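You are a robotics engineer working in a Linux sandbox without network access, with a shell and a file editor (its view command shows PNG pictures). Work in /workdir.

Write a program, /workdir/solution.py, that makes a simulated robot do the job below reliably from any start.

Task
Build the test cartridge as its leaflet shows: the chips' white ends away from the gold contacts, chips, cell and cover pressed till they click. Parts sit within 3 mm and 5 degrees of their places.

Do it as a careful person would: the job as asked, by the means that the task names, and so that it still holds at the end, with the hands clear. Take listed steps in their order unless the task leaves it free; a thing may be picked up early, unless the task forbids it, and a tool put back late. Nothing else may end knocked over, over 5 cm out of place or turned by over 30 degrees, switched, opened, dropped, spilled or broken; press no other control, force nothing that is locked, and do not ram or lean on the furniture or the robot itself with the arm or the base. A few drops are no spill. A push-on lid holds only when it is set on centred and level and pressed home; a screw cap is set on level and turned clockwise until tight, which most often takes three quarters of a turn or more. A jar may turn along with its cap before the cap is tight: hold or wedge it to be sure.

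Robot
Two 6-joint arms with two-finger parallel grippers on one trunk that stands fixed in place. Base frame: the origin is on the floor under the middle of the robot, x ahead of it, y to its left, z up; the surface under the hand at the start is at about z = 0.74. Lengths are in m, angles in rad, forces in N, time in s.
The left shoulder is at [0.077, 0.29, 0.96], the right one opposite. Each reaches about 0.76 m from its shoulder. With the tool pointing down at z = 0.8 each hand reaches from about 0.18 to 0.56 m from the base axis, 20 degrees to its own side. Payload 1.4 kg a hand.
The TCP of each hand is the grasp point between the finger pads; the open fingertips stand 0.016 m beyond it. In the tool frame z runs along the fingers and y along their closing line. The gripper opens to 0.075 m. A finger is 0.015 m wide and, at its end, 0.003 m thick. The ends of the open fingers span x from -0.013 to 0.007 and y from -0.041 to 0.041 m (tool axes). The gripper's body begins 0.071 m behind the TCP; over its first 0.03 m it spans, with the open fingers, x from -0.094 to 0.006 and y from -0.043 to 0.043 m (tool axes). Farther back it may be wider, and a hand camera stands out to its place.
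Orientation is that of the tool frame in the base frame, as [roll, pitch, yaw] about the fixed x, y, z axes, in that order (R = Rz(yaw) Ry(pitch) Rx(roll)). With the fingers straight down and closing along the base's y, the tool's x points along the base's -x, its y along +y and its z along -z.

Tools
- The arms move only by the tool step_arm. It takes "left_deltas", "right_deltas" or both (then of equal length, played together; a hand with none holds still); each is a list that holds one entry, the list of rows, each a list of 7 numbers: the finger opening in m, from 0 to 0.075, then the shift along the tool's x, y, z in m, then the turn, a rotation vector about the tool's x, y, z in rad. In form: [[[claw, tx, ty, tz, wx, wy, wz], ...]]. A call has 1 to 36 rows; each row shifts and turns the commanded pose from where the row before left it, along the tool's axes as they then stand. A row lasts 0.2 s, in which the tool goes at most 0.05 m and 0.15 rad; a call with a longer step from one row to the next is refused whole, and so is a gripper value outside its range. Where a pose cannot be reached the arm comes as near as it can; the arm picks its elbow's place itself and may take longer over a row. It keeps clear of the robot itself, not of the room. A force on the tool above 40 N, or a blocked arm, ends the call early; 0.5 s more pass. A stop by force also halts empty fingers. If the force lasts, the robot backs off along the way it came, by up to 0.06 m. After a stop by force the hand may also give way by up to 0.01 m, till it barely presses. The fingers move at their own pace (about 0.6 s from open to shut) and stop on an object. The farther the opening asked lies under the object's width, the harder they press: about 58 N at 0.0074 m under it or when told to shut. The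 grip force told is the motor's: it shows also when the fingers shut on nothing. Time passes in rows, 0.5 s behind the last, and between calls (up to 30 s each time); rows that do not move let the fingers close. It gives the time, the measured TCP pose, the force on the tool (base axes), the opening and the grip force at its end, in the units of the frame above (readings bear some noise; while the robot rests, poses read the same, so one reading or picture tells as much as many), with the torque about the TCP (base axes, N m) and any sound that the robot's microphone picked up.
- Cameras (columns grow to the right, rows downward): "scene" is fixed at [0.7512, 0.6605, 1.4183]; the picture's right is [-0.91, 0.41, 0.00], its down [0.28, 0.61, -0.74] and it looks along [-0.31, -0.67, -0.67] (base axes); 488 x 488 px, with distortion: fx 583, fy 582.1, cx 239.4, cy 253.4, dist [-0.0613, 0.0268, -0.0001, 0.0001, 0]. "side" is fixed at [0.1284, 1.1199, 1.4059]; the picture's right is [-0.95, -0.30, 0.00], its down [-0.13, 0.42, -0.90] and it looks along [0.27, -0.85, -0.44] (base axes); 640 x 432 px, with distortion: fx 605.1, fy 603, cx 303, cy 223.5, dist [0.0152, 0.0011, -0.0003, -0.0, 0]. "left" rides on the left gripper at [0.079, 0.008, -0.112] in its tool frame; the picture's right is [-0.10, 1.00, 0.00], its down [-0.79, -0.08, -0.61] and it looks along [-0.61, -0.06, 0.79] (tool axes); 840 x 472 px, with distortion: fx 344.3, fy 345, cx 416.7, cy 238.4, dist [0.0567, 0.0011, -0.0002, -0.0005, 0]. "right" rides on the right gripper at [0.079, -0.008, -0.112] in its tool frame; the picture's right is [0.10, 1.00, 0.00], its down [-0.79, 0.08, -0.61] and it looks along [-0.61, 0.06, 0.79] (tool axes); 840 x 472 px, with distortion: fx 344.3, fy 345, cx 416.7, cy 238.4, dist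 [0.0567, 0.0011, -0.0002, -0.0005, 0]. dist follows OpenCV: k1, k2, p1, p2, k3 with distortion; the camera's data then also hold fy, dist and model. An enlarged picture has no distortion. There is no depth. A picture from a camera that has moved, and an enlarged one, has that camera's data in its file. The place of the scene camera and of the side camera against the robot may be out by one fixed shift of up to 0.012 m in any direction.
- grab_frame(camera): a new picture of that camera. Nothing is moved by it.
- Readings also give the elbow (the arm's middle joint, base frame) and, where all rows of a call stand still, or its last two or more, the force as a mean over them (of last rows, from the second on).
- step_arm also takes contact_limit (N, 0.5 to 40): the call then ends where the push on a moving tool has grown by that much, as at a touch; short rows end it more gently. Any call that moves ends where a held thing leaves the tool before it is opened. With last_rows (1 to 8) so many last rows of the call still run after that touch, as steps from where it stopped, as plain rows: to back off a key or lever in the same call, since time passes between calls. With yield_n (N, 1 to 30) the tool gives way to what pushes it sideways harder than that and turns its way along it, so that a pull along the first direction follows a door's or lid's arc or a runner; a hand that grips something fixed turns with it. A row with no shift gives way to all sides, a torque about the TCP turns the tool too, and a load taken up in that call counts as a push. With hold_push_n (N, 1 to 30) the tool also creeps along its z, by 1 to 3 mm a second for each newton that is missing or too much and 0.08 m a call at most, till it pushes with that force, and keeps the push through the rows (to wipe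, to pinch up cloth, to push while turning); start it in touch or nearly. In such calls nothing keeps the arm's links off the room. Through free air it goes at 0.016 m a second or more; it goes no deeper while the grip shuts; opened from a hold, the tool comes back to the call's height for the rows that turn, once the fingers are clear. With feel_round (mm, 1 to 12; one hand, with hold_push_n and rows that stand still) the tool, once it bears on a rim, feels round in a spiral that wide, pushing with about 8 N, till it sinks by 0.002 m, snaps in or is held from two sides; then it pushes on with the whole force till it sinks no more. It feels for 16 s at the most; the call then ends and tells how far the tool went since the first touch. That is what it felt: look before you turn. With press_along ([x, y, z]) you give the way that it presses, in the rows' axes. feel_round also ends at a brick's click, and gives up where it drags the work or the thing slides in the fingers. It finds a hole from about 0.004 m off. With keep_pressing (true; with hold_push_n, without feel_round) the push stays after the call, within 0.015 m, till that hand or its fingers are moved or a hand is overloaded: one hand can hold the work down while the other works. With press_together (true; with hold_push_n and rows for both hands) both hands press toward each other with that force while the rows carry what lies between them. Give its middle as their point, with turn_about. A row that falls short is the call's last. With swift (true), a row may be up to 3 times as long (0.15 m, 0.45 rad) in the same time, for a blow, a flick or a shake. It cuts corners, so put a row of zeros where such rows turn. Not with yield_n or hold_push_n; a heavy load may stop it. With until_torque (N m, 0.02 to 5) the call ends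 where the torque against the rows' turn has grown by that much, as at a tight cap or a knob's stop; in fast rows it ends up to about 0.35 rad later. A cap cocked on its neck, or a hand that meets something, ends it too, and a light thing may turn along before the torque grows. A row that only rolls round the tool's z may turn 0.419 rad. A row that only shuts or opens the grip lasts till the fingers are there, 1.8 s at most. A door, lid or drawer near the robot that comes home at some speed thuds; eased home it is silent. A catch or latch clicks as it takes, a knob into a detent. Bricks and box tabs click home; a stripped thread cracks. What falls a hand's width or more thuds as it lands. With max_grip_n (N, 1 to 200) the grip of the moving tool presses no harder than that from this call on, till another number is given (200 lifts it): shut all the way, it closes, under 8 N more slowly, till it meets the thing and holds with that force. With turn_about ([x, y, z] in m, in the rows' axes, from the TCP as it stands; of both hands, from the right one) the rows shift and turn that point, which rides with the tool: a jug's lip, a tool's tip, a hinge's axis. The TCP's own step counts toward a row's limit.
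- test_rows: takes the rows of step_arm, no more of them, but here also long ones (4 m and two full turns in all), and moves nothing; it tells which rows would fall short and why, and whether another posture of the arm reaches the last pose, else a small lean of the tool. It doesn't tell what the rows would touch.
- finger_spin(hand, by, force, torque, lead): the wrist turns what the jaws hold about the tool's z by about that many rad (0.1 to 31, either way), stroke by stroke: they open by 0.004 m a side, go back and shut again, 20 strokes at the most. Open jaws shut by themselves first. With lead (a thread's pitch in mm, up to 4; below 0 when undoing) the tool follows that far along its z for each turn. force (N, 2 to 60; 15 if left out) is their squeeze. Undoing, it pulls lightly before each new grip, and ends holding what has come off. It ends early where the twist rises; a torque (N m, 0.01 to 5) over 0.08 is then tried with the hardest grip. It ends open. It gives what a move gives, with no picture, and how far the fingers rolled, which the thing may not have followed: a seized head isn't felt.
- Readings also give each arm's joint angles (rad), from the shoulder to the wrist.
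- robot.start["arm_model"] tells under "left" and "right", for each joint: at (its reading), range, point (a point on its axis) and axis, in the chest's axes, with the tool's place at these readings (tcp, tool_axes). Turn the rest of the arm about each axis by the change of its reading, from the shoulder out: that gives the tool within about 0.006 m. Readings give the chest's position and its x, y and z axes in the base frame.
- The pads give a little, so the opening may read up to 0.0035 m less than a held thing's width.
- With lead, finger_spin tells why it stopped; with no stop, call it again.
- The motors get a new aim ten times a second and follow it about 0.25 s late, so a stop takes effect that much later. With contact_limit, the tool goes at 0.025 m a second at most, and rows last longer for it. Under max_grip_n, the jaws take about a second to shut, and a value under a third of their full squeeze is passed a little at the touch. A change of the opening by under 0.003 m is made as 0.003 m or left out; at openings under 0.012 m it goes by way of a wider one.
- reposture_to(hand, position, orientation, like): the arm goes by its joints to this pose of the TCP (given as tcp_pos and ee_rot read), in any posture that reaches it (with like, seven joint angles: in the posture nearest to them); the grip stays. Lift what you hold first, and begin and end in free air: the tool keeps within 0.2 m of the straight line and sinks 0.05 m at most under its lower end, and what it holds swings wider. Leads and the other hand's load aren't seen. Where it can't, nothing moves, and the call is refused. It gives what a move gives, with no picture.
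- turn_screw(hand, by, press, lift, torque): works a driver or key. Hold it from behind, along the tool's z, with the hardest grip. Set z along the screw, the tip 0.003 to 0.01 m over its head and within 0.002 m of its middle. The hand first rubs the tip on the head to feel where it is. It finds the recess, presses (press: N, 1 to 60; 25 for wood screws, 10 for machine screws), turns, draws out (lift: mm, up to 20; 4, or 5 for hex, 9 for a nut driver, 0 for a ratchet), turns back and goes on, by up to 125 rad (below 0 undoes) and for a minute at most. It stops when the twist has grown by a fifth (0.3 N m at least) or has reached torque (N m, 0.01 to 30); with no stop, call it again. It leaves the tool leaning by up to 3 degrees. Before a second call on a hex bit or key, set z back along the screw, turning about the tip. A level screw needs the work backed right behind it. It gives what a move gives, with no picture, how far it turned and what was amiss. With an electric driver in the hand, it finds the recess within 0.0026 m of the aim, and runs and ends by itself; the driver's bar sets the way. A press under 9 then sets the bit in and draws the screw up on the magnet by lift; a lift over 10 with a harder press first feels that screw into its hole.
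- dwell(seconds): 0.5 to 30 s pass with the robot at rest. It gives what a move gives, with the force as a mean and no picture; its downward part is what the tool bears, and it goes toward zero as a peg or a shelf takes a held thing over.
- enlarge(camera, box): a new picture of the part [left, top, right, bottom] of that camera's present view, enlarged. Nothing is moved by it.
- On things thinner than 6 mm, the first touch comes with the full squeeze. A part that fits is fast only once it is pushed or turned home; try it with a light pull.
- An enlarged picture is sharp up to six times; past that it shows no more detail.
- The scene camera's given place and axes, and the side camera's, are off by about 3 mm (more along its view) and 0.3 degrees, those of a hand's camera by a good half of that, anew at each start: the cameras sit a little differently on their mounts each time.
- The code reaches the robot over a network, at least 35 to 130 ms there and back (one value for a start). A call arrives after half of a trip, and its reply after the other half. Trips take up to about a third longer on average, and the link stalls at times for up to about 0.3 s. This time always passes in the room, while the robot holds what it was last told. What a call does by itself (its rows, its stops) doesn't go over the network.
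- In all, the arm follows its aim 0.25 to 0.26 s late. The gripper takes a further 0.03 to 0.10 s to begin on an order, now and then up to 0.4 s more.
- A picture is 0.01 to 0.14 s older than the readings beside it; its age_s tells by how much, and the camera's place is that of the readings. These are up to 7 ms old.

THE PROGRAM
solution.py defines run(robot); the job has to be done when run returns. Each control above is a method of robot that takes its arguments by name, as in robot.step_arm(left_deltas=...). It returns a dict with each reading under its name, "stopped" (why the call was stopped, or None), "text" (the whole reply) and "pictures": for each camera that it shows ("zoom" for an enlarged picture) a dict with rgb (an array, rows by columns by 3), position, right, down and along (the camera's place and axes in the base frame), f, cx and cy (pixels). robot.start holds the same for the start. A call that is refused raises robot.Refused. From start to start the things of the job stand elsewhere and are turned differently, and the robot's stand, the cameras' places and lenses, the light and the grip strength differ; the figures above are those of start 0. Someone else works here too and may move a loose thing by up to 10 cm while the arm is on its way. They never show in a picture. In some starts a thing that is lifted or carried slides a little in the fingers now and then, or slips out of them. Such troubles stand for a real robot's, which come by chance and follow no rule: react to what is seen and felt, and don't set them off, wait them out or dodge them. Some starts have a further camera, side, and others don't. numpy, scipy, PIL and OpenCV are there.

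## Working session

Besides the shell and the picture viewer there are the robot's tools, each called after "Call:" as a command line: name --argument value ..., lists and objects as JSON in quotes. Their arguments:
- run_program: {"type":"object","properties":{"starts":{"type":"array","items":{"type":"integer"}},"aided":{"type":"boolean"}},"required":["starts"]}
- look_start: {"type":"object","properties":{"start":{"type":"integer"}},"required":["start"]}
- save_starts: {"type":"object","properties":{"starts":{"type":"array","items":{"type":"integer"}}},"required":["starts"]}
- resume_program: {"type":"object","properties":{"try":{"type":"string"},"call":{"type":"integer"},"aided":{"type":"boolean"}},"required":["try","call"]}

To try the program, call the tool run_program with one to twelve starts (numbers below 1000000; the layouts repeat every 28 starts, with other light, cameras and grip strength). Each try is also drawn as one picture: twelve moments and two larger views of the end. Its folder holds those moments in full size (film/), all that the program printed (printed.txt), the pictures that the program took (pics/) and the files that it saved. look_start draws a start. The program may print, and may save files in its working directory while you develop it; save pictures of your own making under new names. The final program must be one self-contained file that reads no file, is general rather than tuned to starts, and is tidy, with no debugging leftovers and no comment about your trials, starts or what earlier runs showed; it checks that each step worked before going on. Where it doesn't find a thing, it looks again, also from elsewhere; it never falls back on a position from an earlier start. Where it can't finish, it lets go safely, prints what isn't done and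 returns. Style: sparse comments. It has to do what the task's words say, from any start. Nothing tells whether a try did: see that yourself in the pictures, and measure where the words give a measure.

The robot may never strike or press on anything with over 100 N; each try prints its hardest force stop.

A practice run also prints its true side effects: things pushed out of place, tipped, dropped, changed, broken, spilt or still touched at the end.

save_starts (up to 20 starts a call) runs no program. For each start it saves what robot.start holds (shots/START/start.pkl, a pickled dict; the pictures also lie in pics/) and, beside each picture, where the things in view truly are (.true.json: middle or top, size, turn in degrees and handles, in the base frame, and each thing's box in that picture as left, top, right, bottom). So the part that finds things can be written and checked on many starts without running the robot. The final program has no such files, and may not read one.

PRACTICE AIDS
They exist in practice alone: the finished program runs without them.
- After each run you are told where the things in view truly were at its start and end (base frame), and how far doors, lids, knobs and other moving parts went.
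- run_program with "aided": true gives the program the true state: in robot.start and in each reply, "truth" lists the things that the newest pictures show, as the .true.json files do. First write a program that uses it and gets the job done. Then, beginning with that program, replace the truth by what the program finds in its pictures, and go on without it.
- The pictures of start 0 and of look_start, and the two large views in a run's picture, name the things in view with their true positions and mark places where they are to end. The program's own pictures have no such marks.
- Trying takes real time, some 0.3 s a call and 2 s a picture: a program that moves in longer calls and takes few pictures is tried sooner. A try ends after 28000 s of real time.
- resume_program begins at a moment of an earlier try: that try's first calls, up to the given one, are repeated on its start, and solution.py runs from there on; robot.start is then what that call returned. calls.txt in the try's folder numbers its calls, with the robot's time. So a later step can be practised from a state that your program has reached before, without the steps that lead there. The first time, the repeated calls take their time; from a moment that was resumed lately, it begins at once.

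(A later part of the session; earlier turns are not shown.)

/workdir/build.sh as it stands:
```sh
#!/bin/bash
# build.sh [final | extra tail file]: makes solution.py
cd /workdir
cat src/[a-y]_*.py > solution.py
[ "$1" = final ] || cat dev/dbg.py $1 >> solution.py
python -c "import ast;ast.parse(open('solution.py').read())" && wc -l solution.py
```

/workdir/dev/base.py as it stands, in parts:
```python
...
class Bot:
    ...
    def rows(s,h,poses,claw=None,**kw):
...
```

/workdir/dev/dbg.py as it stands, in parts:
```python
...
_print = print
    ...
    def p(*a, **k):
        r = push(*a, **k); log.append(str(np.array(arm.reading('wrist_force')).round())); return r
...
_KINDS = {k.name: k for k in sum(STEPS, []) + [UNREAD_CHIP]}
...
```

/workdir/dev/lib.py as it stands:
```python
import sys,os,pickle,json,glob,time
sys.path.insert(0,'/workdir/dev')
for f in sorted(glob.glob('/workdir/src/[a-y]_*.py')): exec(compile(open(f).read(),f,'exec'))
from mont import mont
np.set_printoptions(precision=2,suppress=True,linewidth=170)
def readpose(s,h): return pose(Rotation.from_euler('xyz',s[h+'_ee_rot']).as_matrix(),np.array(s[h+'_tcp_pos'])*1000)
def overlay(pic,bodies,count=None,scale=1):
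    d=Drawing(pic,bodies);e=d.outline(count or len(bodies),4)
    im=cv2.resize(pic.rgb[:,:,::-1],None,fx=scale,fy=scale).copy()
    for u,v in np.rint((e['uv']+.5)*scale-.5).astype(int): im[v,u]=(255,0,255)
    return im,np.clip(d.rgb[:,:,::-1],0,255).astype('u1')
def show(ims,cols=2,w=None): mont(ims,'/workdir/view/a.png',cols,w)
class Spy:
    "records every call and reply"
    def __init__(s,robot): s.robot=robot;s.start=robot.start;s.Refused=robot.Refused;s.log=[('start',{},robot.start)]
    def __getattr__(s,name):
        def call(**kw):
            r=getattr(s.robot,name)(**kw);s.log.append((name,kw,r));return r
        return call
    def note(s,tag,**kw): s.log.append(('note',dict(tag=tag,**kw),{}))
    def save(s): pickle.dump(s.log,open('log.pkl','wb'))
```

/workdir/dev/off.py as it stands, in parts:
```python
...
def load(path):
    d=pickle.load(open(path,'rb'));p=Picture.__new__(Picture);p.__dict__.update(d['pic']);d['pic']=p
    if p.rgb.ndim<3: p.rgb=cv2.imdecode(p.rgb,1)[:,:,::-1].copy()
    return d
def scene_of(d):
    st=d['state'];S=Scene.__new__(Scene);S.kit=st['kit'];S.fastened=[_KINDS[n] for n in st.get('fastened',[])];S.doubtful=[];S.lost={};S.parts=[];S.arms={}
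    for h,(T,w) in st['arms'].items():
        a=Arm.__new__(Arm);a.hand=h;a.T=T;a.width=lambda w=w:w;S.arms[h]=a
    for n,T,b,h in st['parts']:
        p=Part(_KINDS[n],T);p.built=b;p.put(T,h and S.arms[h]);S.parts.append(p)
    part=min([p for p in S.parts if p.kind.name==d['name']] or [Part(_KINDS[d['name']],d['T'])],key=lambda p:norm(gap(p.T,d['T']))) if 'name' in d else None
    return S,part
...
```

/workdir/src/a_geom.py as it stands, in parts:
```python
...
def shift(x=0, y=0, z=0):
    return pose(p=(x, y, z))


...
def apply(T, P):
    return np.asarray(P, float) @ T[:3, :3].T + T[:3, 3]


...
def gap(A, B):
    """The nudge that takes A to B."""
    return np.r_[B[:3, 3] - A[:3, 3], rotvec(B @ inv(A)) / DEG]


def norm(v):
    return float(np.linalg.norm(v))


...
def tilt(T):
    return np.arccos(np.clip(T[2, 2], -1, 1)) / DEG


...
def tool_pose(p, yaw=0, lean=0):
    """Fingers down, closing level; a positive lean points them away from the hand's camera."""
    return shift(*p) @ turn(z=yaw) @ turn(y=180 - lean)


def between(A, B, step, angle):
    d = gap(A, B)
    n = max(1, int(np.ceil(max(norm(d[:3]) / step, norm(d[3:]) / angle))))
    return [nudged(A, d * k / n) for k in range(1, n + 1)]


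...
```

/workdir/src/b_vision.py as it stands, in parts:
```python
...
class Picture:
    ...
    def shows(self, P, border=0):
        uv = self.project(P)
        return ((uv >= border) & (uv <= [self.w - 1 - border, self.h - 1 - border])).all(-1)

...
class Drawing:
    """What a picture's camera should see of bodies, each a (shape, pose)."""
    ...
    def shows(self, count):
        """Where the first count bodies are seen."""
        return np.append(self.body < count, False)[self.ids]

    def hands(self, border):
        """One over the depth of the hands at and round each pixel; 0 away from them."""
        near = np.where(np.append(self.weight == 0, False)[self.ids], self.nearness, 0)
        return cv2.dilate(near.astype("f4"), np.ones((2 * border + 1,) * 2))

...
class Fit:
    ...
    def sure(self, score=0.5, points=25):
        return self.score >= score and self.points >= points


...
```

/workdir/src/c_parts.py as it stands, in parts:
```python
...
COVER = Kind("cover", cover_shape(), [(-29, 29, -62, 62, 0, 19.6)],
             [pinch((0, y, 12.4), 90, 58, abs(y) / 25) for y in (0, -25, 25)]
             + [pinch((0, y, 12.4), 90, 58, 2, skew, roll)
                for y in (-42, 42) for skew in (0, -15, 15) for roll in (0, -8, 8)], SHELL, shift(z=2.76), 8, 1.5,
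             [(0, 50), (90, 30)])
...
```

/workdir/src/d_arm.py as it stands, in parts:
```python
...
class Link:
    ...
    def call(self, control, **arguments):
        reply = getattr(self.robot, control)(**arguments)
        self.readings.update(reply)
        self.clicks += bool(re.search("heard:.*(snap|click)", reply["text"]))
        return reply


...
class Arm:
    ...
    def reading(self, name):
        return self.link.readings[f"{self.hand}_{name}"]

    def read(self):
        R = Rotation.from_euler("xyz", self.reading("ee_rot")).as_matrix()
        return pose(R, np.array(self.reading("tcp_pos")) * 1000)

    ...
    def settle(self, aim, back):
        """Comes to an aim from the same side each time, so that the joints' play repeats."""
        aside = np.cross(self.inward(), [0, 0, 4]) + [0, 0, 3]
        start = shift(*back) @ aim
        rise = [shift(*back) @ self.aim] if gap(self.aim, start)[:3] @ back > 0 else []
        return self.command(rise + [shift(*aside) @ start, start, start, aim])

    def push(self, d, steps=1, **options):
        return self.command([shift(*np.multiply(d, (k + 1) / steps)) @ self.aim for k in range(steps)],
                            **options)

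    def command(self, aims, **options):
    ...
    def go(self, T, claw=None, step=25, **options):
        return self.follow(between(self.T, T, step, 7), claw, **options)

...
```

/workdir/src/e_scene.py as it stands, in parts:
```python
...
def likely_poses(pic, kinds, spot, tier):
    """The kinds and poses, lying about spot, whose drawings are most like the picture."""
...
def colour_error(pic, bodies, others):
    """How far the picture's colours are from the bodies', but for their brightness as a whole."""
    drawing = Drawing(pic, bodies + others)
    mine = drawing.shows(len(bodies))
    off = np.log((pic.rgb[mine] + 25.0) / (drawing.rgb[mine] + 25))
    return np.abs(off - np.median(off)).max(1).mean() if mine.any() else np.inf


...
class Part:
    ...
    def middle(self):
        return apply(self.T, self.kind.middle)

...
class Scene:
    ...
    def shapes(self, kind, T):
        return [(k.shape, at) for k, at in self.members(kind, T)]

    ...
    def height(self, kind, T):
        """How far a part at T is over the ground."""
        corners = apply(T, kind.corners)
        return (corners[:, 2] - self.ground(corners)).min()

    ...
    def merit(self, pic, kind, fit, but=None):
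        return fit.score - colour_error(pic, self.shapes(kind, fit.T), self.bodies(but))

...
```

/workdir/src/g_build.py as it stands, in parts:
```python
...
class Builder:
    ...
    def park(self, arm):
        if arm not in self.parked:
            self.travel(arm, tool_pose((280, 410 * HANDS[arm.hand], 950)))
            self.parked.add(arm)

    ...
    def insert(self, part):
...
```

```bash
cd /workdir && grep -A14 "PICK cover" runs/026_start3/log.txt runs/026_start2/log.txt -h | cut -c1-200 | head -48; grep -B12 -A16 "badly held" runs/026_start3/log.txt | cut -c1-200; sed -n 200,230p runs/026_start17/log.txt | cut -c1-200
```

```text
[359] PICK cover [614.4  62.8 751.5] yaw -6 tilt 0 t=412 real=697
[362]   close left w 63.0 [617.7 106.4 775. ] yaw 99 tilt 151
[364]   home 1  [-0.5 -0.1  2.9  0.2 -0.4 -0.2] look 0.77
[367]   gripped 58.5 [ 0.4 -0.2 -1.8  0.1 -0.6 -0.3]
[369]   find cover False [-2.1 -0.2  0.7  0.3  0.1 -3.3] 0.33 112
[370]   find cover True [-1.6 -7.1  1.  -0.3  0.7 -3.3] 0.87 241
[370] LAY_DOWN cover [621.6  54.  765.5] yaw 6 tilt 2 t=427 real=725
[379] PICK cover [359.4  42.2 740.2] yaw -30 tilt 0 t=437 real=745
[383]   close left w 58.0 [360.7  44.1 764.4] yaw -120 tilt 165
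[387]   home 2 [1.  0.  1.4] [-0.9 -0.4  0.4 -0.3 -0.3 -0.1] look 0.84
[390]   gripped 57.6 [-1.4 -0.3  0.1 -0.  -0.1  0.1]
[392] INSERT cover [357.   43.3 754.6] yaw -30 tilt 0 t=456 real=773
[399]   home 2 [-0.3 -0.5  3.4] [ 0.1  0.   0.8 -0.  -0.4 -0.2] look 0.88
[401]   misfit [0.5 1.7 0.5] [-0.3  0.2  1.7 -0.1 -0.5 -0.1]
[404]   *** heard: snap
[405]   bear True [ 3. -2.  6.] [-6.  4. 14.] [-2.  2. 18.] grip 44 [525.2  79.3 779.5] yaw -90 tilt 165
[408] misfit [0.5 0.5 0.2] [-0.4  0.   0.5  0.1  0.2  0.1]
[408] RECOVER t=472 real=807
[410] The cartridge is built.
[410] real 813 {'step_arm': 496, 'enlarge': 203, 'grab_frame': 50} cpu 62
--
[286] PICK cover [603.8 -49.6 751.6] yaw 169 tilt 0 t=350 real=612
[289]   close right w 58.666666666666664 [592.1 -92.7 776.3] yaw 79 tilt 154
[295]   home 3 [-0.6  1.5  4.1] [-0.4  1.3 -0.2] [ 0.4  0.3 -0.3 -0.1  0.1  0. ] look 0.69
[298]   gripped 58.2 [ 0.3  1.2  0.  -0.1 -0.1  0.2]
[300]   find cover True [-1.6  1.7  0.   1.6  7.9  0.3] 0.86 436
[300] LAY_DOWN cover [599.8 -49.8 764.4] yaw 169 tilt 0 t=363 real=639
[309] PICK cover [349.8 -65.  739.7] yaw -150 tilt 0 t=373 real=658
[313]   close right w 58.0 [348.1 -62.6 766.7] yaw -61 tilt 160
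[317]   home 2 [-1.2  1.1  5.2] [0.2 0.7 0.2 0.2 0.  0. ] look 0.80
[322]   gripped 57.6 [ 0.9 -0.7 -1.4  0.2  0.1 -0. ]
[324] INSERT cover [349.  -64.7 756.3] yaw -151 tilt 1 t=392 real=689
[331]   home 2 [-0.8  0.5  1.6] [ 0.  -0.4  1.  -0.2 -0.2 -0.1] look 0.78
[333]   misfit [0.6 1.6 0.5] [ 0.1 -0.5  1.6  0.  -0.5 -0.1]
[335]   *** heard: snap
[336]   bear True [4. 3. 5.] [ 6.  2. 12.] grip 44 [515.  -32.1 778.7] yaw 90 tilt 160
[339] misfit [0.5 0.5 0.1] [ 0.1 -0.4  0.5 -0.  -0.1 -0.2]
[339] RECOVER t=411 real=737
[341] The cartridge is built.
[341] real 743 {'step_arm': 451, 'enlarge': 181, 'grab_frame': 39} cpu 66
[254] INSERT logic chip [495.6 -50.3 773.3] yaw -0 tilt 1 t=297 real=467
[271]   home 7 [0.7 1.2 3.4] [ 0.5 -0.9 -0.3] [ 0.9 -0.9  0.6] [-0.2 -1.   0.7] [-1.1 -0.3  0.4] [ 0.8 -0.3 -0.9] [-0.5 -0.2 -0.4 -0.1  0.1 -0.1] look 0.78
[273]   misfit [0.5 4.6 0. ] [-0.5 -0.   4.6 -0.  -0.  -0. ]
[275]   *** heard: snap
[276]   bear True [ 4. -1.  6.] [-1. -0. 10.] grip 44 [528.9  60.5 786. ] yaw -89 tilt 155
[279] misfit [0.3 0.7 0.5] [ 0.1  0.1  0.7  0.1 -0.4  0.8]
[279] PICK coin cell [ 496.9 -117.2  761.5] yaw -0 tilt 1 t=319 real=535
[282]   look right wide [ 1.6  3.5 -3.5  0.1 -0.4 -0.1] 0.92 200
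[283]   close right w 24.6 [ 496.1 -117.7  778.8] yaw 90 tilt 180
[287]   home 2 [0.2 1.4 1.7] [-0.  -0.5  1.9  0.1 -0.2  0.1] look 0.92
[290]   gripped 23.3 [ 0.3 -0.1 -1.5  0.2  0.2  0.1]
[292]   find coin cell True [-0.1 -0.3  2.2 -1.8  7.2  1. ] 0.81 292
[292] Trouble: the coin cell is badly held
[292] RECOVER t=337 real=563
[294]   SET_ASIDE coin cell [ 494.4 -118.8  797.8] yaw 1 tilt 8 t=339 real=565
[295]     STOP stopped in row 15 (right hand): the force on the tool changed by as much as was asked; the
[298] search right [ 449.  -119.7  902.3] yaw 0 tilt 175
[300] FOUND coin cell [ 495.1 -118.5  761. ] yaw 2 tilt 0
[300] PICK coin cell [ 495.1 -118.5  761. ] yaw 2 tilt 0 t=349 real=582
[303]   close right w 24.6 [ 493.6 -118.6  779.7] yaw 2 tilt 176
[305]   home 1  [-0.4  0.7  2.  -0.1 -0.1  0.2] look 0.85
[308]   gripped 23.1 [ 0.   1.4 -0.1  0.2  0.5 -0.1]
[310] LAY_DOWN coin cell [ 496.  -118.3  776. ] yaw 0 tilt 2 t=359 real=600
[319] PICK coin cell [ 397.2 -131.9  740.6] yaw 75 tilt 0 t=369 real=618
[323]   close left w 24.6 [ 394.8 -131.7  759.3] yaw -15 tilt 159
[329]   home 3 [-1.   0.6  3.7] [ 0.9 -1.2  0.1] [ 0.   0.2 -0.6 -0.  -0.1  0.4] look 0.88
[334]   gripped 23.3 [ 0.5 -0.9  0.1 -0.3 -0.3  0.4]
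[336] INSERT coin cell [ 394.4 -131.8  754.4] yaw 75 tilt 3 t=389 real=646
[351]   home 6 [-0.5 -0.1  4.4] [ 0.6 -1.2  0.9] [-0.7 -0.9 -1.9] [ 1.9 -0.1 -0.8] [-1.2  1.6 -1.1] [ 0.3  0.4  0.6 -0.2 -0.1 -0. ] look 0.92
[463] search right [ 315.5 -128.2 1008. ] yaw 0 tilt 160
[464] look right wide [-1.  -1.8 -6.6 -0.2 -0.2  0.1] 0.75 769
[465] find cover False [ 0.   0.  -0.3  1.  -0.6  0.6] 0.09 57
[466] find cover True [  4.9  -1.1  -0.1   9.  -12.    1.2] 0.88 665
[467] identify cover [425.6  48.8 740. ] False (1.7s)
[468] identify cover [507.  136.1 761. ] False (1.7s)
[469] identify cover [473.  362.3 751. ] False (1.3s)
[470] identify cover [554.1 294.3 751. ] False (1.5s)
[471] identify cover [ 445.2 -146.8  751. ] False (1.2s)
[473] search left [ 406.2  258.6 1004.9] yaw 0 tilt 160
[475] find cover False [ 0.9  0.9  1.2 -0.8 -0.3 -0.1] 0.09 75
[476] find cover True [  4.8  -1.3  -0.3   9.2 -12.4   1.2] 0.88 205
[476] FOUND cover [411.3  61.8 747.2] yaw -6 tilt 12
[476] PICK cover [411.3  61.8 747.2] yaw -6 tilt 12 t=632 real=1086
[479]   close left w 58.0 [406.   63.4 771.2] yaw -96 tilt 166
[485]   home 3 [ 3.2  2.6 -0.9] [-1.2 -0.3 -0.9] [ 0.9  0.1  0.5  0.1 -0.2 -0.1] look 0.87
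[488]   gripped 57.7 [ 0.2 -1.2 -0.3 -0.2  0.2 -0. ]
[490] INSERT cover [408.7  62.3 761.8] yaw -6 tilt 12 t=651 real=1111
[501]   home 4 [3.8 4.2 3. ] [-1.3 -0.9 -2.2] [-0.7 -0.5 -0.2] [-0.2 -0.8 -1.3 -0.   0.   0. ] look 0.91
[503]   misfit [1.  1.5 0. ] [-0.7 -0.6  1.5  0.   0.   0. ]
[507]   *** heard: snap
[508]   bear True [ 3. -1.  4.] [ 3. -3. 14.] [-2.  0. 17.] [-1. -2. 21.] grip 45 [512.3 123.5 779.6] yaw -90 tilt 172
[511] misfit [0.6 0.4 0.1] [-0.5 -0.3  0.4  0.   0.1  0. ]
[511] RECOVER t=673 real=1163
[513] The cartridge is built.
[513] real 1170 {'step_arm': 682, 'enlarge': 300, 'grab_frame': 65} cpu 119
```

```bash
cd /tmp && cat > t5.py <<'EOF'
import sys;sys.path.insert(0,'/workdir/dev')
from off import *
out=sys.stdout.write
ims=[]
for n in (456,466):
    d=load(f'/workdir/runs/026_start17/d{n}_find.pkl');S,part=scene_of(d);T=d['result'][0];pic=d['pic']
    bodies,others=S.shapes(COVER,T),S.bodies()
    without, drawing = Drawing(pic, others), Drawing(pic, bodies + others)
    mine, seen = drawing.shows(len(bodies)), np.log(pic.rgb + 25.0)
    rest = ~mine & (without.hands(9) == 0)
    seen -= np.median((seen - np.log(without.rgb + 25))[rest], 0)
    out(str([mine.sum(),rest.sum()]+[np.abs(seen - np.log(x.rgb + 25))[mine].max(1).mean() for x in (drawing, without)])+'\n')
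    ims+=[pic.rgb[:,:,::-1].copy(),drawing.rgb[:,:,::-1].astype('u1')]
ims+=[cv2.imread(f) for f in sorted(glob.glob('/workdir/runs/026_start17/o016*')+glob.glob('/workdir/runs/026_start17/o154*'))]
show(ims,2,600)
EOF
rm -f /workdir/view/a.png; python t5.py
```

```text
[np.int64(146154), np.int64(252846), np.float64(0.533026952702313), np.float64(0.5345665243670101)]
[np.int64(144990), np.int64(254010), np.float64(0.5270424105361928), np.float64(0.5222644229853038)]
```

View /workdir/view/a.png

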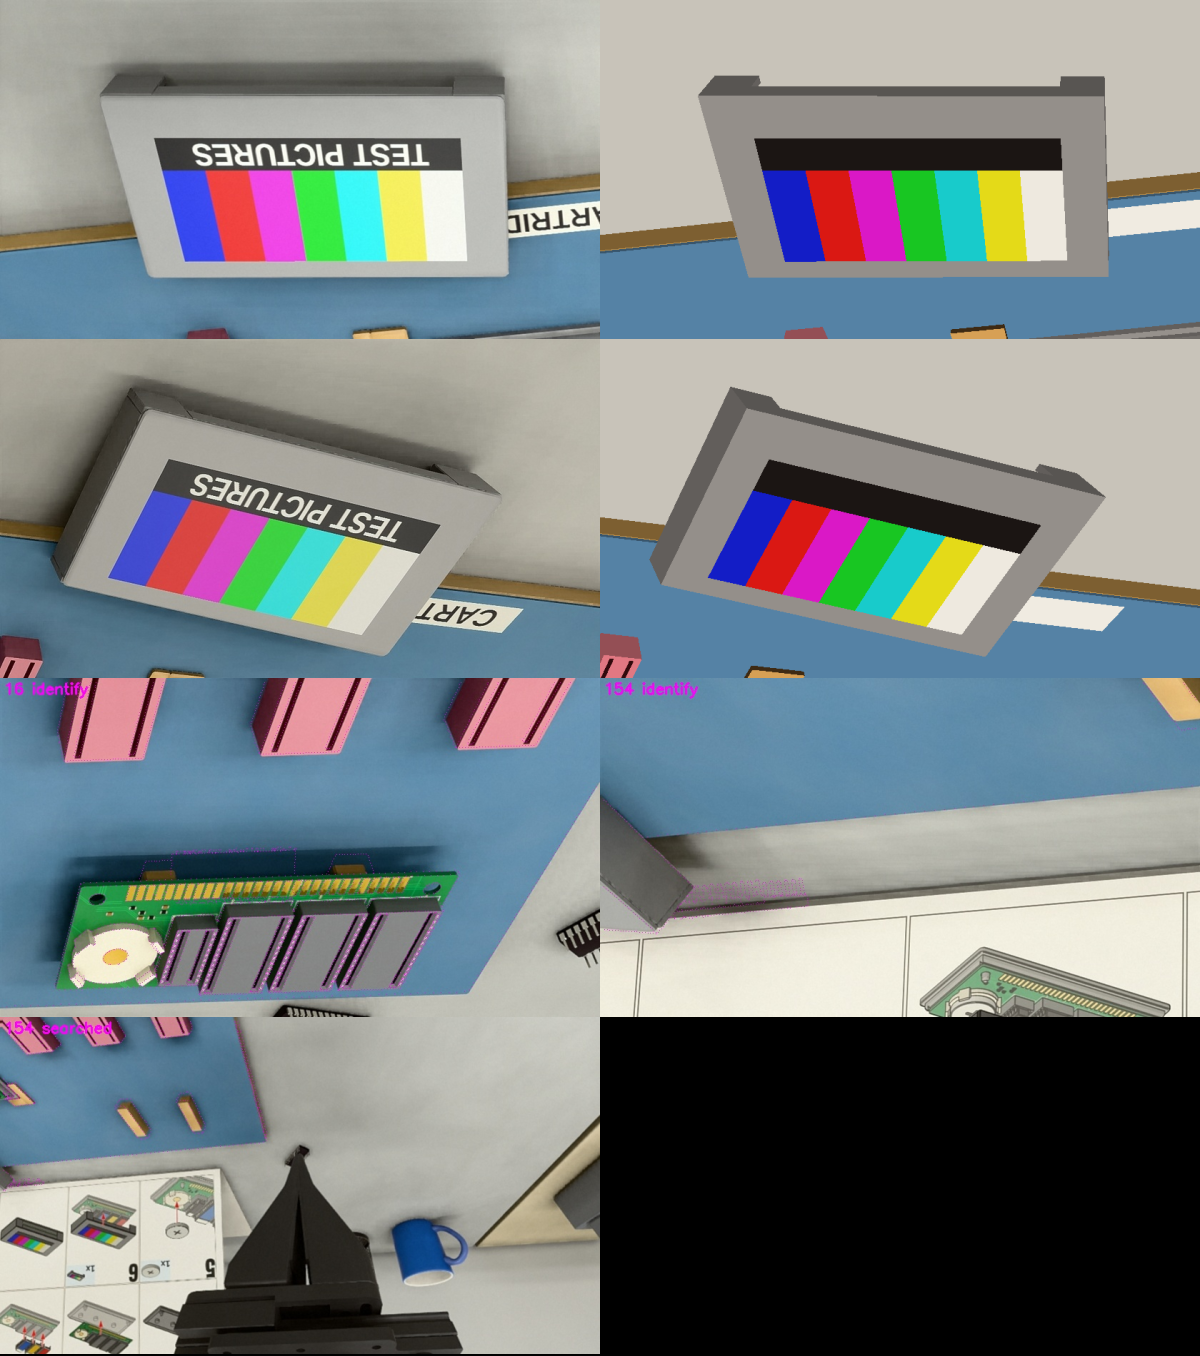

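```bash
cd /tmp && cat > t6.py <<'EOF'
import sys;sys.path.insert(0,'/workdir/dev')
from off import *
out=sys.stdout.write
def job(f):
    d=load(f);S,_=scene_of(d);pic=d['pic'];kinds=[_KINDS[n] for n in d['kinds']];spot=d['spot'];rows=[]
    for tier in (0,1):
        for kind,T in likely_poses(pic,kinds,spot,tier)[:5]:
            fit=S.fit(kind,T,pic,5,12)
            if fit.sure(.58) and -12<S.height(kind,fit.T)<30 and all(norm(apply(fit.T, kind.middle) - p.middle()) > 7 for p in S.parts):
                bodies,others=S.shapes(kind,fit.T),S.bodies()
                without, drawing = Drawing(pic, others), Drawing(pic, bodies + others)
                mine, seen = drawing.shows(len(bodies)), np.log(pic.rgb + 25.0)
                rest = ~mine & (without.hands(9) == 0)
                seen -= np.median((seen - np.log(without.rgb + 25))[rest], 0)
                a,b=[np.abs(seen - np.log(x.rgb + 25))[mine].max(1).mean() for x in (drawing, without)]
                rows.append((S.merit(pic,kind,fit),f"{f[-27:-10]:18s} {kind.name:13s} sc {fit.score:.2f} pts {fit.points:4d} there {a:.2f} absent {b:.2f} ok {int(a<.9*b+.03)} vis {mine.sum()/max(1,Drawing(pic,bodies).shows(1).sum()):.2f} px {mine.sum():6d} ce {colour_error(pic,bodies,others):.2f} h {S.height(kind,fit.T):.1f} tilt {tilt(fit.T):.0f} dist {norm(pic.T[:3,3]-fit.T[:3,3]):.0f}\n",fit.score))
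        if any(r[2]>.75 for r in rows): break
    return max(rows)[1] if rows else ''
from multiprocessing import Pool
fs=sorted(glob.glob('/workdir/runs/02[56]*/d*_ident.pkl'))
out(f'{len(fs)}\n')
out(''.join(sorted(Pool(2).map(job,fs),key=lambda s:s[19:])))
EOF
time python t6.py
```

```text
92
s/026_start3/d016  big chip      sc 0.80 pts  147 there 0.18 absent 1.26 ok 1 vis 1.00 px  12158 ce 0.18 h -2.1 tilt 180 dist 519
s/025_start3/d017  big chip      sc 0.80 pts  161 there 0.18 absent 1.27 ok 1 vis 1.00 px  12234 ce 0.18 h -2.1 tilt 180 dist 519
s/025_start1/d014  big chip      sc 0.81 pts  187 there 0.23 absent 1.21 ok 1 vis 1.00 px  16186 ce 0.15 h -0.5 tilt 157 dist 398
s/025_start1/d013  big chip      sc 0.82 pts  239 there 0.24 absent 1.30 ok 1 vis 1.00 px  15693 ce 0.25 h 0.9 tilt 179 dist 451
s/025_start4/d015  big chip      sc 0.83 pts   58 there 0.96 absent 0.51 ok 0 vis 0.32 px   2435 ce 0.29 h -1.2 tilt 124 dist 631
s/025_start8/d013  big chip      sc 0.88 pts  111 there 0.18 absent 1.33 ok 1 vis 1.00 px  14857 ce 0.18 h -0.9 tilt 180 dist 441
s/026_start2/d013  big chip      sc 0.89 pts  276 there 0.23 absent 1.36 ok 1 vis 1.00 px   8703 ce 0.24 h 0.1 tilt 180 dist 378
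s/025_start7/d013  big chip      sc 0.91 pts  280 there 0.21 absent 1.27 ok 1 vis 1.00 px  13430 ce 0.22 h 0.3 tilt 179 dist 397
s/026_start3/d013  big chip      sc 0.91 pts  316 there 0.26 absent 1.17 ok 1 vis 1.00 px  13621 ce 0.24 h -0.2 tilt 179 dist 406
s/025_start3/d013  big chip      sc 0.92 pts  305 there 0.26 absent 1.17 ok 1 vis 1.00 px  13846 ce 0.24 h -0.2 tilt 179 dist 405
/026_start10/d013  big chip      sc 0.93 pts  303 there 0.22 absent 1.34 ok 1 vis 1.00 px  12428 ce 0.23 h -0.2 tilt 180 dist 380
/026_start17/d143  big chip      sc 0.93 pts  388 there 0.24 absent 1.26 ok 1 vis 1.00 px  17134 ce 0.23 h 0.3 tilt 180 dist 347
s/025_start5/d016  big chip      sc 0.94 pts  120 there 0.18 absent 1.49 ok 1 vis 1.00 px  12848 ce 0.18 h -5.2 tilt 179 dist 471
/026_start17/d017  big chip      sc 0.95 pts  264 there 0.26 absent 1.18 ok 1 vis 1.00 px   7405 ce 0.25 h 0.8 tilt 180 dist 598
s/026_start9/d021  big chip      sc 0.96 pts  283 there 0.25 absent 1.05 ok 1 vis 1.00 px   7213 ce 0.26 h 0.2 tilt 180 dist 625
/026_start17/d168  big chip      sc 0.98 pts  281 there 0.27 absent 1.15 ok 1 vis 1.00 px   8033 ce 0.26 h 0.4 tilt 180 dist 637
s/025_start1/d012  cover         sc 0.72 pts  173 there 0.39 absent 0.52 ok 1 vis 1.00 px  13097 ce 0.23 h -0.7 tilt 0 dist 616
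/026_start17/d460  cover         sc 0.73 pts  138 there 0.53 absent 0.50 ok 0 vis 1.00 px   8835 ce 0.36 h -1.8 tilt 14 dist 399
s/025_start7/d012  cover         sc 0.73 pts  176 there 0.32 absent 0.56 ok 1 vis 1.00 px  16510 ce 0.24 h 0.1 tilt 1 dist 578
/026_start17/d012  cover         sc 0.73 pts  213 there 0.33 absent 0.63 ok 1 vis 1.00 px  21604 ce 0.23 h -0.2 tilt 0 dist 535
/026_start17/d457  cover         sc 0.75 pts  175 there 0.54 absent 0.50 ok 0 vis 1.00 px  13874 ce 0.34 h -1.1 tilt 13 dist 400
/026_start10/d012  cover         sc 0.75 pts  205 there 0.34 absent 0.62 ok 1 vis 1.00 px  14309 ce 0.25 h 0.4 tilt 0 dist 585
s/026_start3/d012  cover         sc 0.76 pts  205 there 0.38 absent 0.56 ok 1 vis 0.98 px  19853 ce 0.29 h -0.6 tilt 0 dist 523
s/025_start3/d012  cover         sc 0.76 pts  209 there 0.37 absent 0.56 ok 1 vis 0.98 px  19996 ce 0.29 h -0.3 tilt 0 dist 523
/026_start17/d467  cover         sc 0.77 pts  192 there 0.56 absent 0.52 ok 0 vis 1.00 px  15364 ce 0.37 h 5.5 tilt 8 dist 435
s/025_start5/d012  cover         sc 0.78 pts  213 there 0.38 absent 0.61 ok 1 vis 1.00 px  13882 ce 0.28 h 1.5 tilt 0 dist 555
s/026_start9/d012  cover         sc 0.79 pts  182 there 0.29 absent 0.64 ok 1 vis 1.00 px  10876 ce 0.27 h 0.4 tilt 0 dist 659
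s/025_start4/d012  cover         sc 0.80 pts  221 there 0.35 absent 0.55 ok 1 vis 1.00 px  16590 ce 0.29 h 0.9 tilt 0 dist 591
/026_start20/d012  cover         sc 0.81 pts  209 there 0.37 absent 0.59 ok 1 vis 1.00 px  12840 ce 0.32 h 2.4 tilt 0 dist 609
s/026_start2/d012  cover         sc 0.83 pts  228 there 0.33 absent 0.56 ok 1 vis 1.00 px  19561 ce 0.25 h 0.4 tilt 0 dist 553
s/025_start8/d012  cover         sc 0.84 pts  201 there 0.39 absent 0.60 ok 1 vis 1.00 px  14970 ce 0.26 h 1.3 tilt 0 dist 571
s/025_start3/d015  memory chip   sc 0.61 pts   27 there 0.72 absent 0.13 ok 0 vis 0.28 px   2769 ce 0.76 h -3.3 tilt 37 dist 542
s/026_start3/d015  memory chip   sc 0.67 pts   25 there 0.51 absent 0.10 ok 0 vis 0.21 px   2044 ce 0.54 h -5.4 tilt 37 dist 543
s/025_start5/d014  memory chip   sc 0.78 pts  126 there 0.38 absent 0.62 ok 1 vis 1.00 px  12604 ce 0.32 h 0.9 tilt 1 dist 396
/026_start20/d014  memory chip   sc 0.83 pts  139 there 0.36 absent 0.65 ok 1 vis 1.00 px  13268 ce 0.30 h 0.8 tilt 1 dist 404
s/025_start4/d016  memory chip   sc 0.85 pts  141 there 0.42 absent 0.62 ok 1 vis 1.00 px  12622 ce 0.39 h 1.2 tilt 1 dist 408
s/026_start9/d014  memory chip   sc 0.90 pts  165 there 0.28 absent 0.78 ok 1 vis 1.00 px  16557 ce 0.28 h 0.2 tilt 0 dist 428
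s/026_start2/d014  memory chip   sc 0.90 pts  183 there 0.30 absent 0.78 ok 1 vis 1.00 px  15751 ce 0.28 h 0.5 tilt 0 dist 433
/026_start10/d016  memory chip   sc 0.91 pts  179 there 0.31 absent 0.72 ok 1 vis 1.00 px  13072 ce 0.26 h 0.6 tilt 1 dist 398
s/025_start7/d015  memory chip   sc 0.91 pts  270 there 0.28 absent 1.10 ok 1 vis 1.00 px  13892 ce 0.27 h -0.3 tilt 20 dist 508
s/025_start1/d017  memory chip   sc 0.93 pts   96 there 0.37 absent 0.74 ok 1 vis 1.00 px   9405 ce 0.36 h -2.0 tilt 0 dist 516
s/025_start3/d016  picture chip  sc 0.59 pts   58 there 0.61 absent 0.42 ok 0 vis 0.01 px    167 ce 0.36 h -9.3 tilt 4 dist 420
s/025_start4/d013  picture chip  sc 0.86 pts  171 there 0.49 absent 0.86 ok 1 vis 1.00 px  12371 ce 0.48 h -0.8 tilt 1 dist 409
/026_start20/d016  picture chip  sc 0.87 pts  107 there 0.44 absent 0.90 ok 1 vis 1.00 px  11073 ce 0.41 h 0.8 tilt 1 dist 488
/026_start17/d013  picture chip  sc 0.87 pts  160 there 0.41 absent 0.91 ok 1 vis 1.00 px  18296 ce 0.40 h 0.6 tilt 12 dist 442
s/025_start7/d014  picture chip  sc 0.88 pts  159 there 0.23 absent 1.13 ok 1 vis 0.96 px  13987 ce 0.19 h 7.0 tilt 1 dist 434
s/025_start5/d013  picture chip  sc 0.91 pts  193 there 0.31 absent 0.97 ok 1 vis 1.00 px  12317 ce 0.30 h 2.8 tilt 1 dist 376
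s/025_start8/d015  picture chip  sc 0.92 pts  161 there 0.37 absent 0.94 ok 1 vis 1.00 px  16021 ce 0.37 h 0.8 tilt 1 dist 421
s/026_start2/d027  picture chip  sc 0.96 pts  132 there 0.37 absent 1.05 ok 1 vis 1.00 px  12623 ce 0.35 h -0.9 tilt 1 dist 490
s/025_start4/d021  program chip  sc 0.80 pts  101 there 0.46 absent 1.13 ok 1 vis 1.00 px   9832 ce 0.43 h -0.7 tilt 0 dist 655
/026_start20/d013  program chip  sc 0.82 pts  134 there 0.32 absent 1.09 ok 1 vis 1.00 px  15969 ce 0.29 h 0.9 tilt 0 dist 422
/026_start10/d014  program chip  sc 0.85 pts  115 there 0.27 absent 1.24 ok 1 vis 0.93 px  11976 ce 0.25 h 1.2 tilt 0 dist 449
s/025_start8/d014  program chip  sc 0.91 pts  151 there 0.32 absent 1.01 ok 1 vis 1.00 px  14211 ce 0.25 h -2.4 tilt 1 dist 402
s/026_start3/d014  program chip  sc 0.93 pts  163 there 0.38 absent 1.04 ok 1 vis 1.00 px  12438 ce 0.29 h -3.0 tilt 1 dist 412
s/025_start3/d014  program chip  sc 0.93 pts  172 there 0.38 absent 1.04 ok 1 vis 1.00 px  12422 ce 0.29 h -3.5 tilt 1 dist 413
s/026_start9/d016  program chip  sc 0.93 pts  202 there 0.22 absent 1.22 ok 1 vis 1.00 px  10130 ce 0.22 h 0.4 tilt 0 dist 503
real	2m25.576s
user	4m41.883s
sys	0m2.194s
```

```bash
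cd /workdir && cat > dev/tail_probe.py <<'EOF'
def run(robot):
    b = Builder(robot); arm = b.arms['right']; b.park(b.arms['left'])
    def say(tag, r):
        _print(tag, 'aim', arm.aim[:3, 3], 'gap', gap(arm.aim, arm.read()), r['time_s'], r['stopped'],
               [l[:150] for l in r['text'].split('\n') if not l.startswith(('left', 'right_', 'chest', 'time', 'right joints'))])
    def sync():
        return b.link.call('reposture_to', hand='right', position=(arm.aim[:3, 3] / 1000).round(4).tolist(), orientation=Rotation.from_matrix(arm.aim[:3, :3]).as_euler('xyz').round(4).tolist(), like=arm.reading('joint angles'))
    say('a', arm.go(tool_pose((450, -200, 860), 30, 15)))
    say('settle', arm.settle(arm.aim, np.array([0, 0, 7.])))
    say('sync', sync())
    say('settle', arm.settle(arm.aim, np.array([0, 0, 7.])))
    A = arm.aim
    say('outin', arm.command([shift(x=x) @ arm.aim for x in (40, 80, 120, 160, 200, 160, 120, 80, 40, 0)]))
    say('out', arm.push([200, 0, 0], 6))
    arm.aim = arm.read()
    say('in', arm.command(between(arm.aim, A, 30, 5)))
    say('settle', arm.settle(arm.aim, np.array([0, 0, 7.])))
    say('sync', sync())
    say('settle', arm.settle(arm.aim, np.array([0, 0, 7.])))
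EOF
./build.sh dev/tail_probe.py
```

```text
2110 solution.py
```

Call:
run_program --starts '[0]'

```text
start 0: the program ran to its end; ended at 18 s after 11 calls; force stops 0; side effects: none; picture: runs/032_start0/film.png
truly, at the start (base frame, m): cartridge board middle [0.573, 0.205, 0.767], turned -90.0 degrees; program chip middle [0.508, 0.334, 0.745], turned 136.0 degrees; picture chip middle [0.398, -0.062, 0.745], turned -159.0 degrees; memory chip middle [0.401, 0.173, 0.745], turned 10.0 degrees; logic chip middle [0.48, -0.105, 0.763], turned -90.0 degrees; coin cell middle [0.48, -0.175, 0.763], turned -90.0 degrees; cartridge cover middle [0.591, -0.155, 0.761], turned -45.0 degrees; cartridge bottom shell middle [0.51, 0.02, 0.757], turned -90.0 degrees; cartridge kit board middle [0.525, 0.02, 0.751], turned -90.0 degrees
truly, at the end (base frame, m): cartridge board middle [0.573, 0.205, 0.767], turned -90.0 degrees; program chip middle [0.508, 0.334, 0.745], turned 136.0 degrees; picture chip middle [0.398, -0.062, 0.745], turned -159.0 degrees; memory chip middle [0.401, 0.173, 0.745], turned 10.0 degrees; logic chip middle [0.48, -0.105, 0.763], turned -90.0 degrees; coin cell middle [0.48, -0.175, 0.763], turned -90.0 degrees; cartridge cover middle [0.591, -0.155, 0.761], turned -45.0 degrees; cartridge bottom shell middle [0.51, 0.02, 0.757], turned -90.0 degrees; cartridge kit board middle [0.525, 0.02, 0.751], turned -90.0 degrees; cartridge leaflet middle [0.767, 0.081, 0.873], turned -89.0 degrees
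a aim [ 450. -200.  860.] gap [ 0.2 -1.   0.1 -0.1  0.2 -0.3] 6.1 None []
settle aim [ 450. -200.  860.] gap [-0.3  0.4  1.  -0.1  0.1 -0.1] 7.7 None []
sync aim [ 450. -200.  860.] gap [-0.3  0.4  1.1 -0.1  0.1 -0.1] 8.5 None []
settle aim [ 450. -200.  860.] gap [-0.5 -1.   0.5 -0.1  0.1 -0.2] 10.2 None []
outin aim [ 450. -200.  860.] gap [139.1  -0.    1.3   0.1  -1.1  -0.2] 11.6 None ["right hand out of reach, approached as far as the arm can: row 4 (row 4: the arm can't take that pose from this posture; short by 0.025 m and 0.0 rad)"]
out aim [ 649.9 -199.9  860. ] gap [-65.1  -1.5  -5.9  -0.2   0.3  -0.2] 12.4 None ["right hand out of reach, approached as far as the arm can: row 1 (row 1: the arm can't take that pose from this posture; short by 0.033 m and 0.0 rad)"]
in aim [ 449.9 -199.9  860. ] gap [-1.2  1.7  3.1  0.   0.5  0.2] 14.1 None []
settle aim [ 449.9 -199.9  860. ] gap [ 0.6  1.7  4.8  0.2 -0.3  0.2] 15.7 None []
sync aim [ 449.9 -199.9  860. ] gap [-0.3  0.5  0.6 -0.2 -0.1  0.1] 16.5 None []
settle aim [ 449.9 -199.9  860. ] gap [-0.5  0.5  0.9 -0.1 -0.1  0.1] 18.1 None []
```

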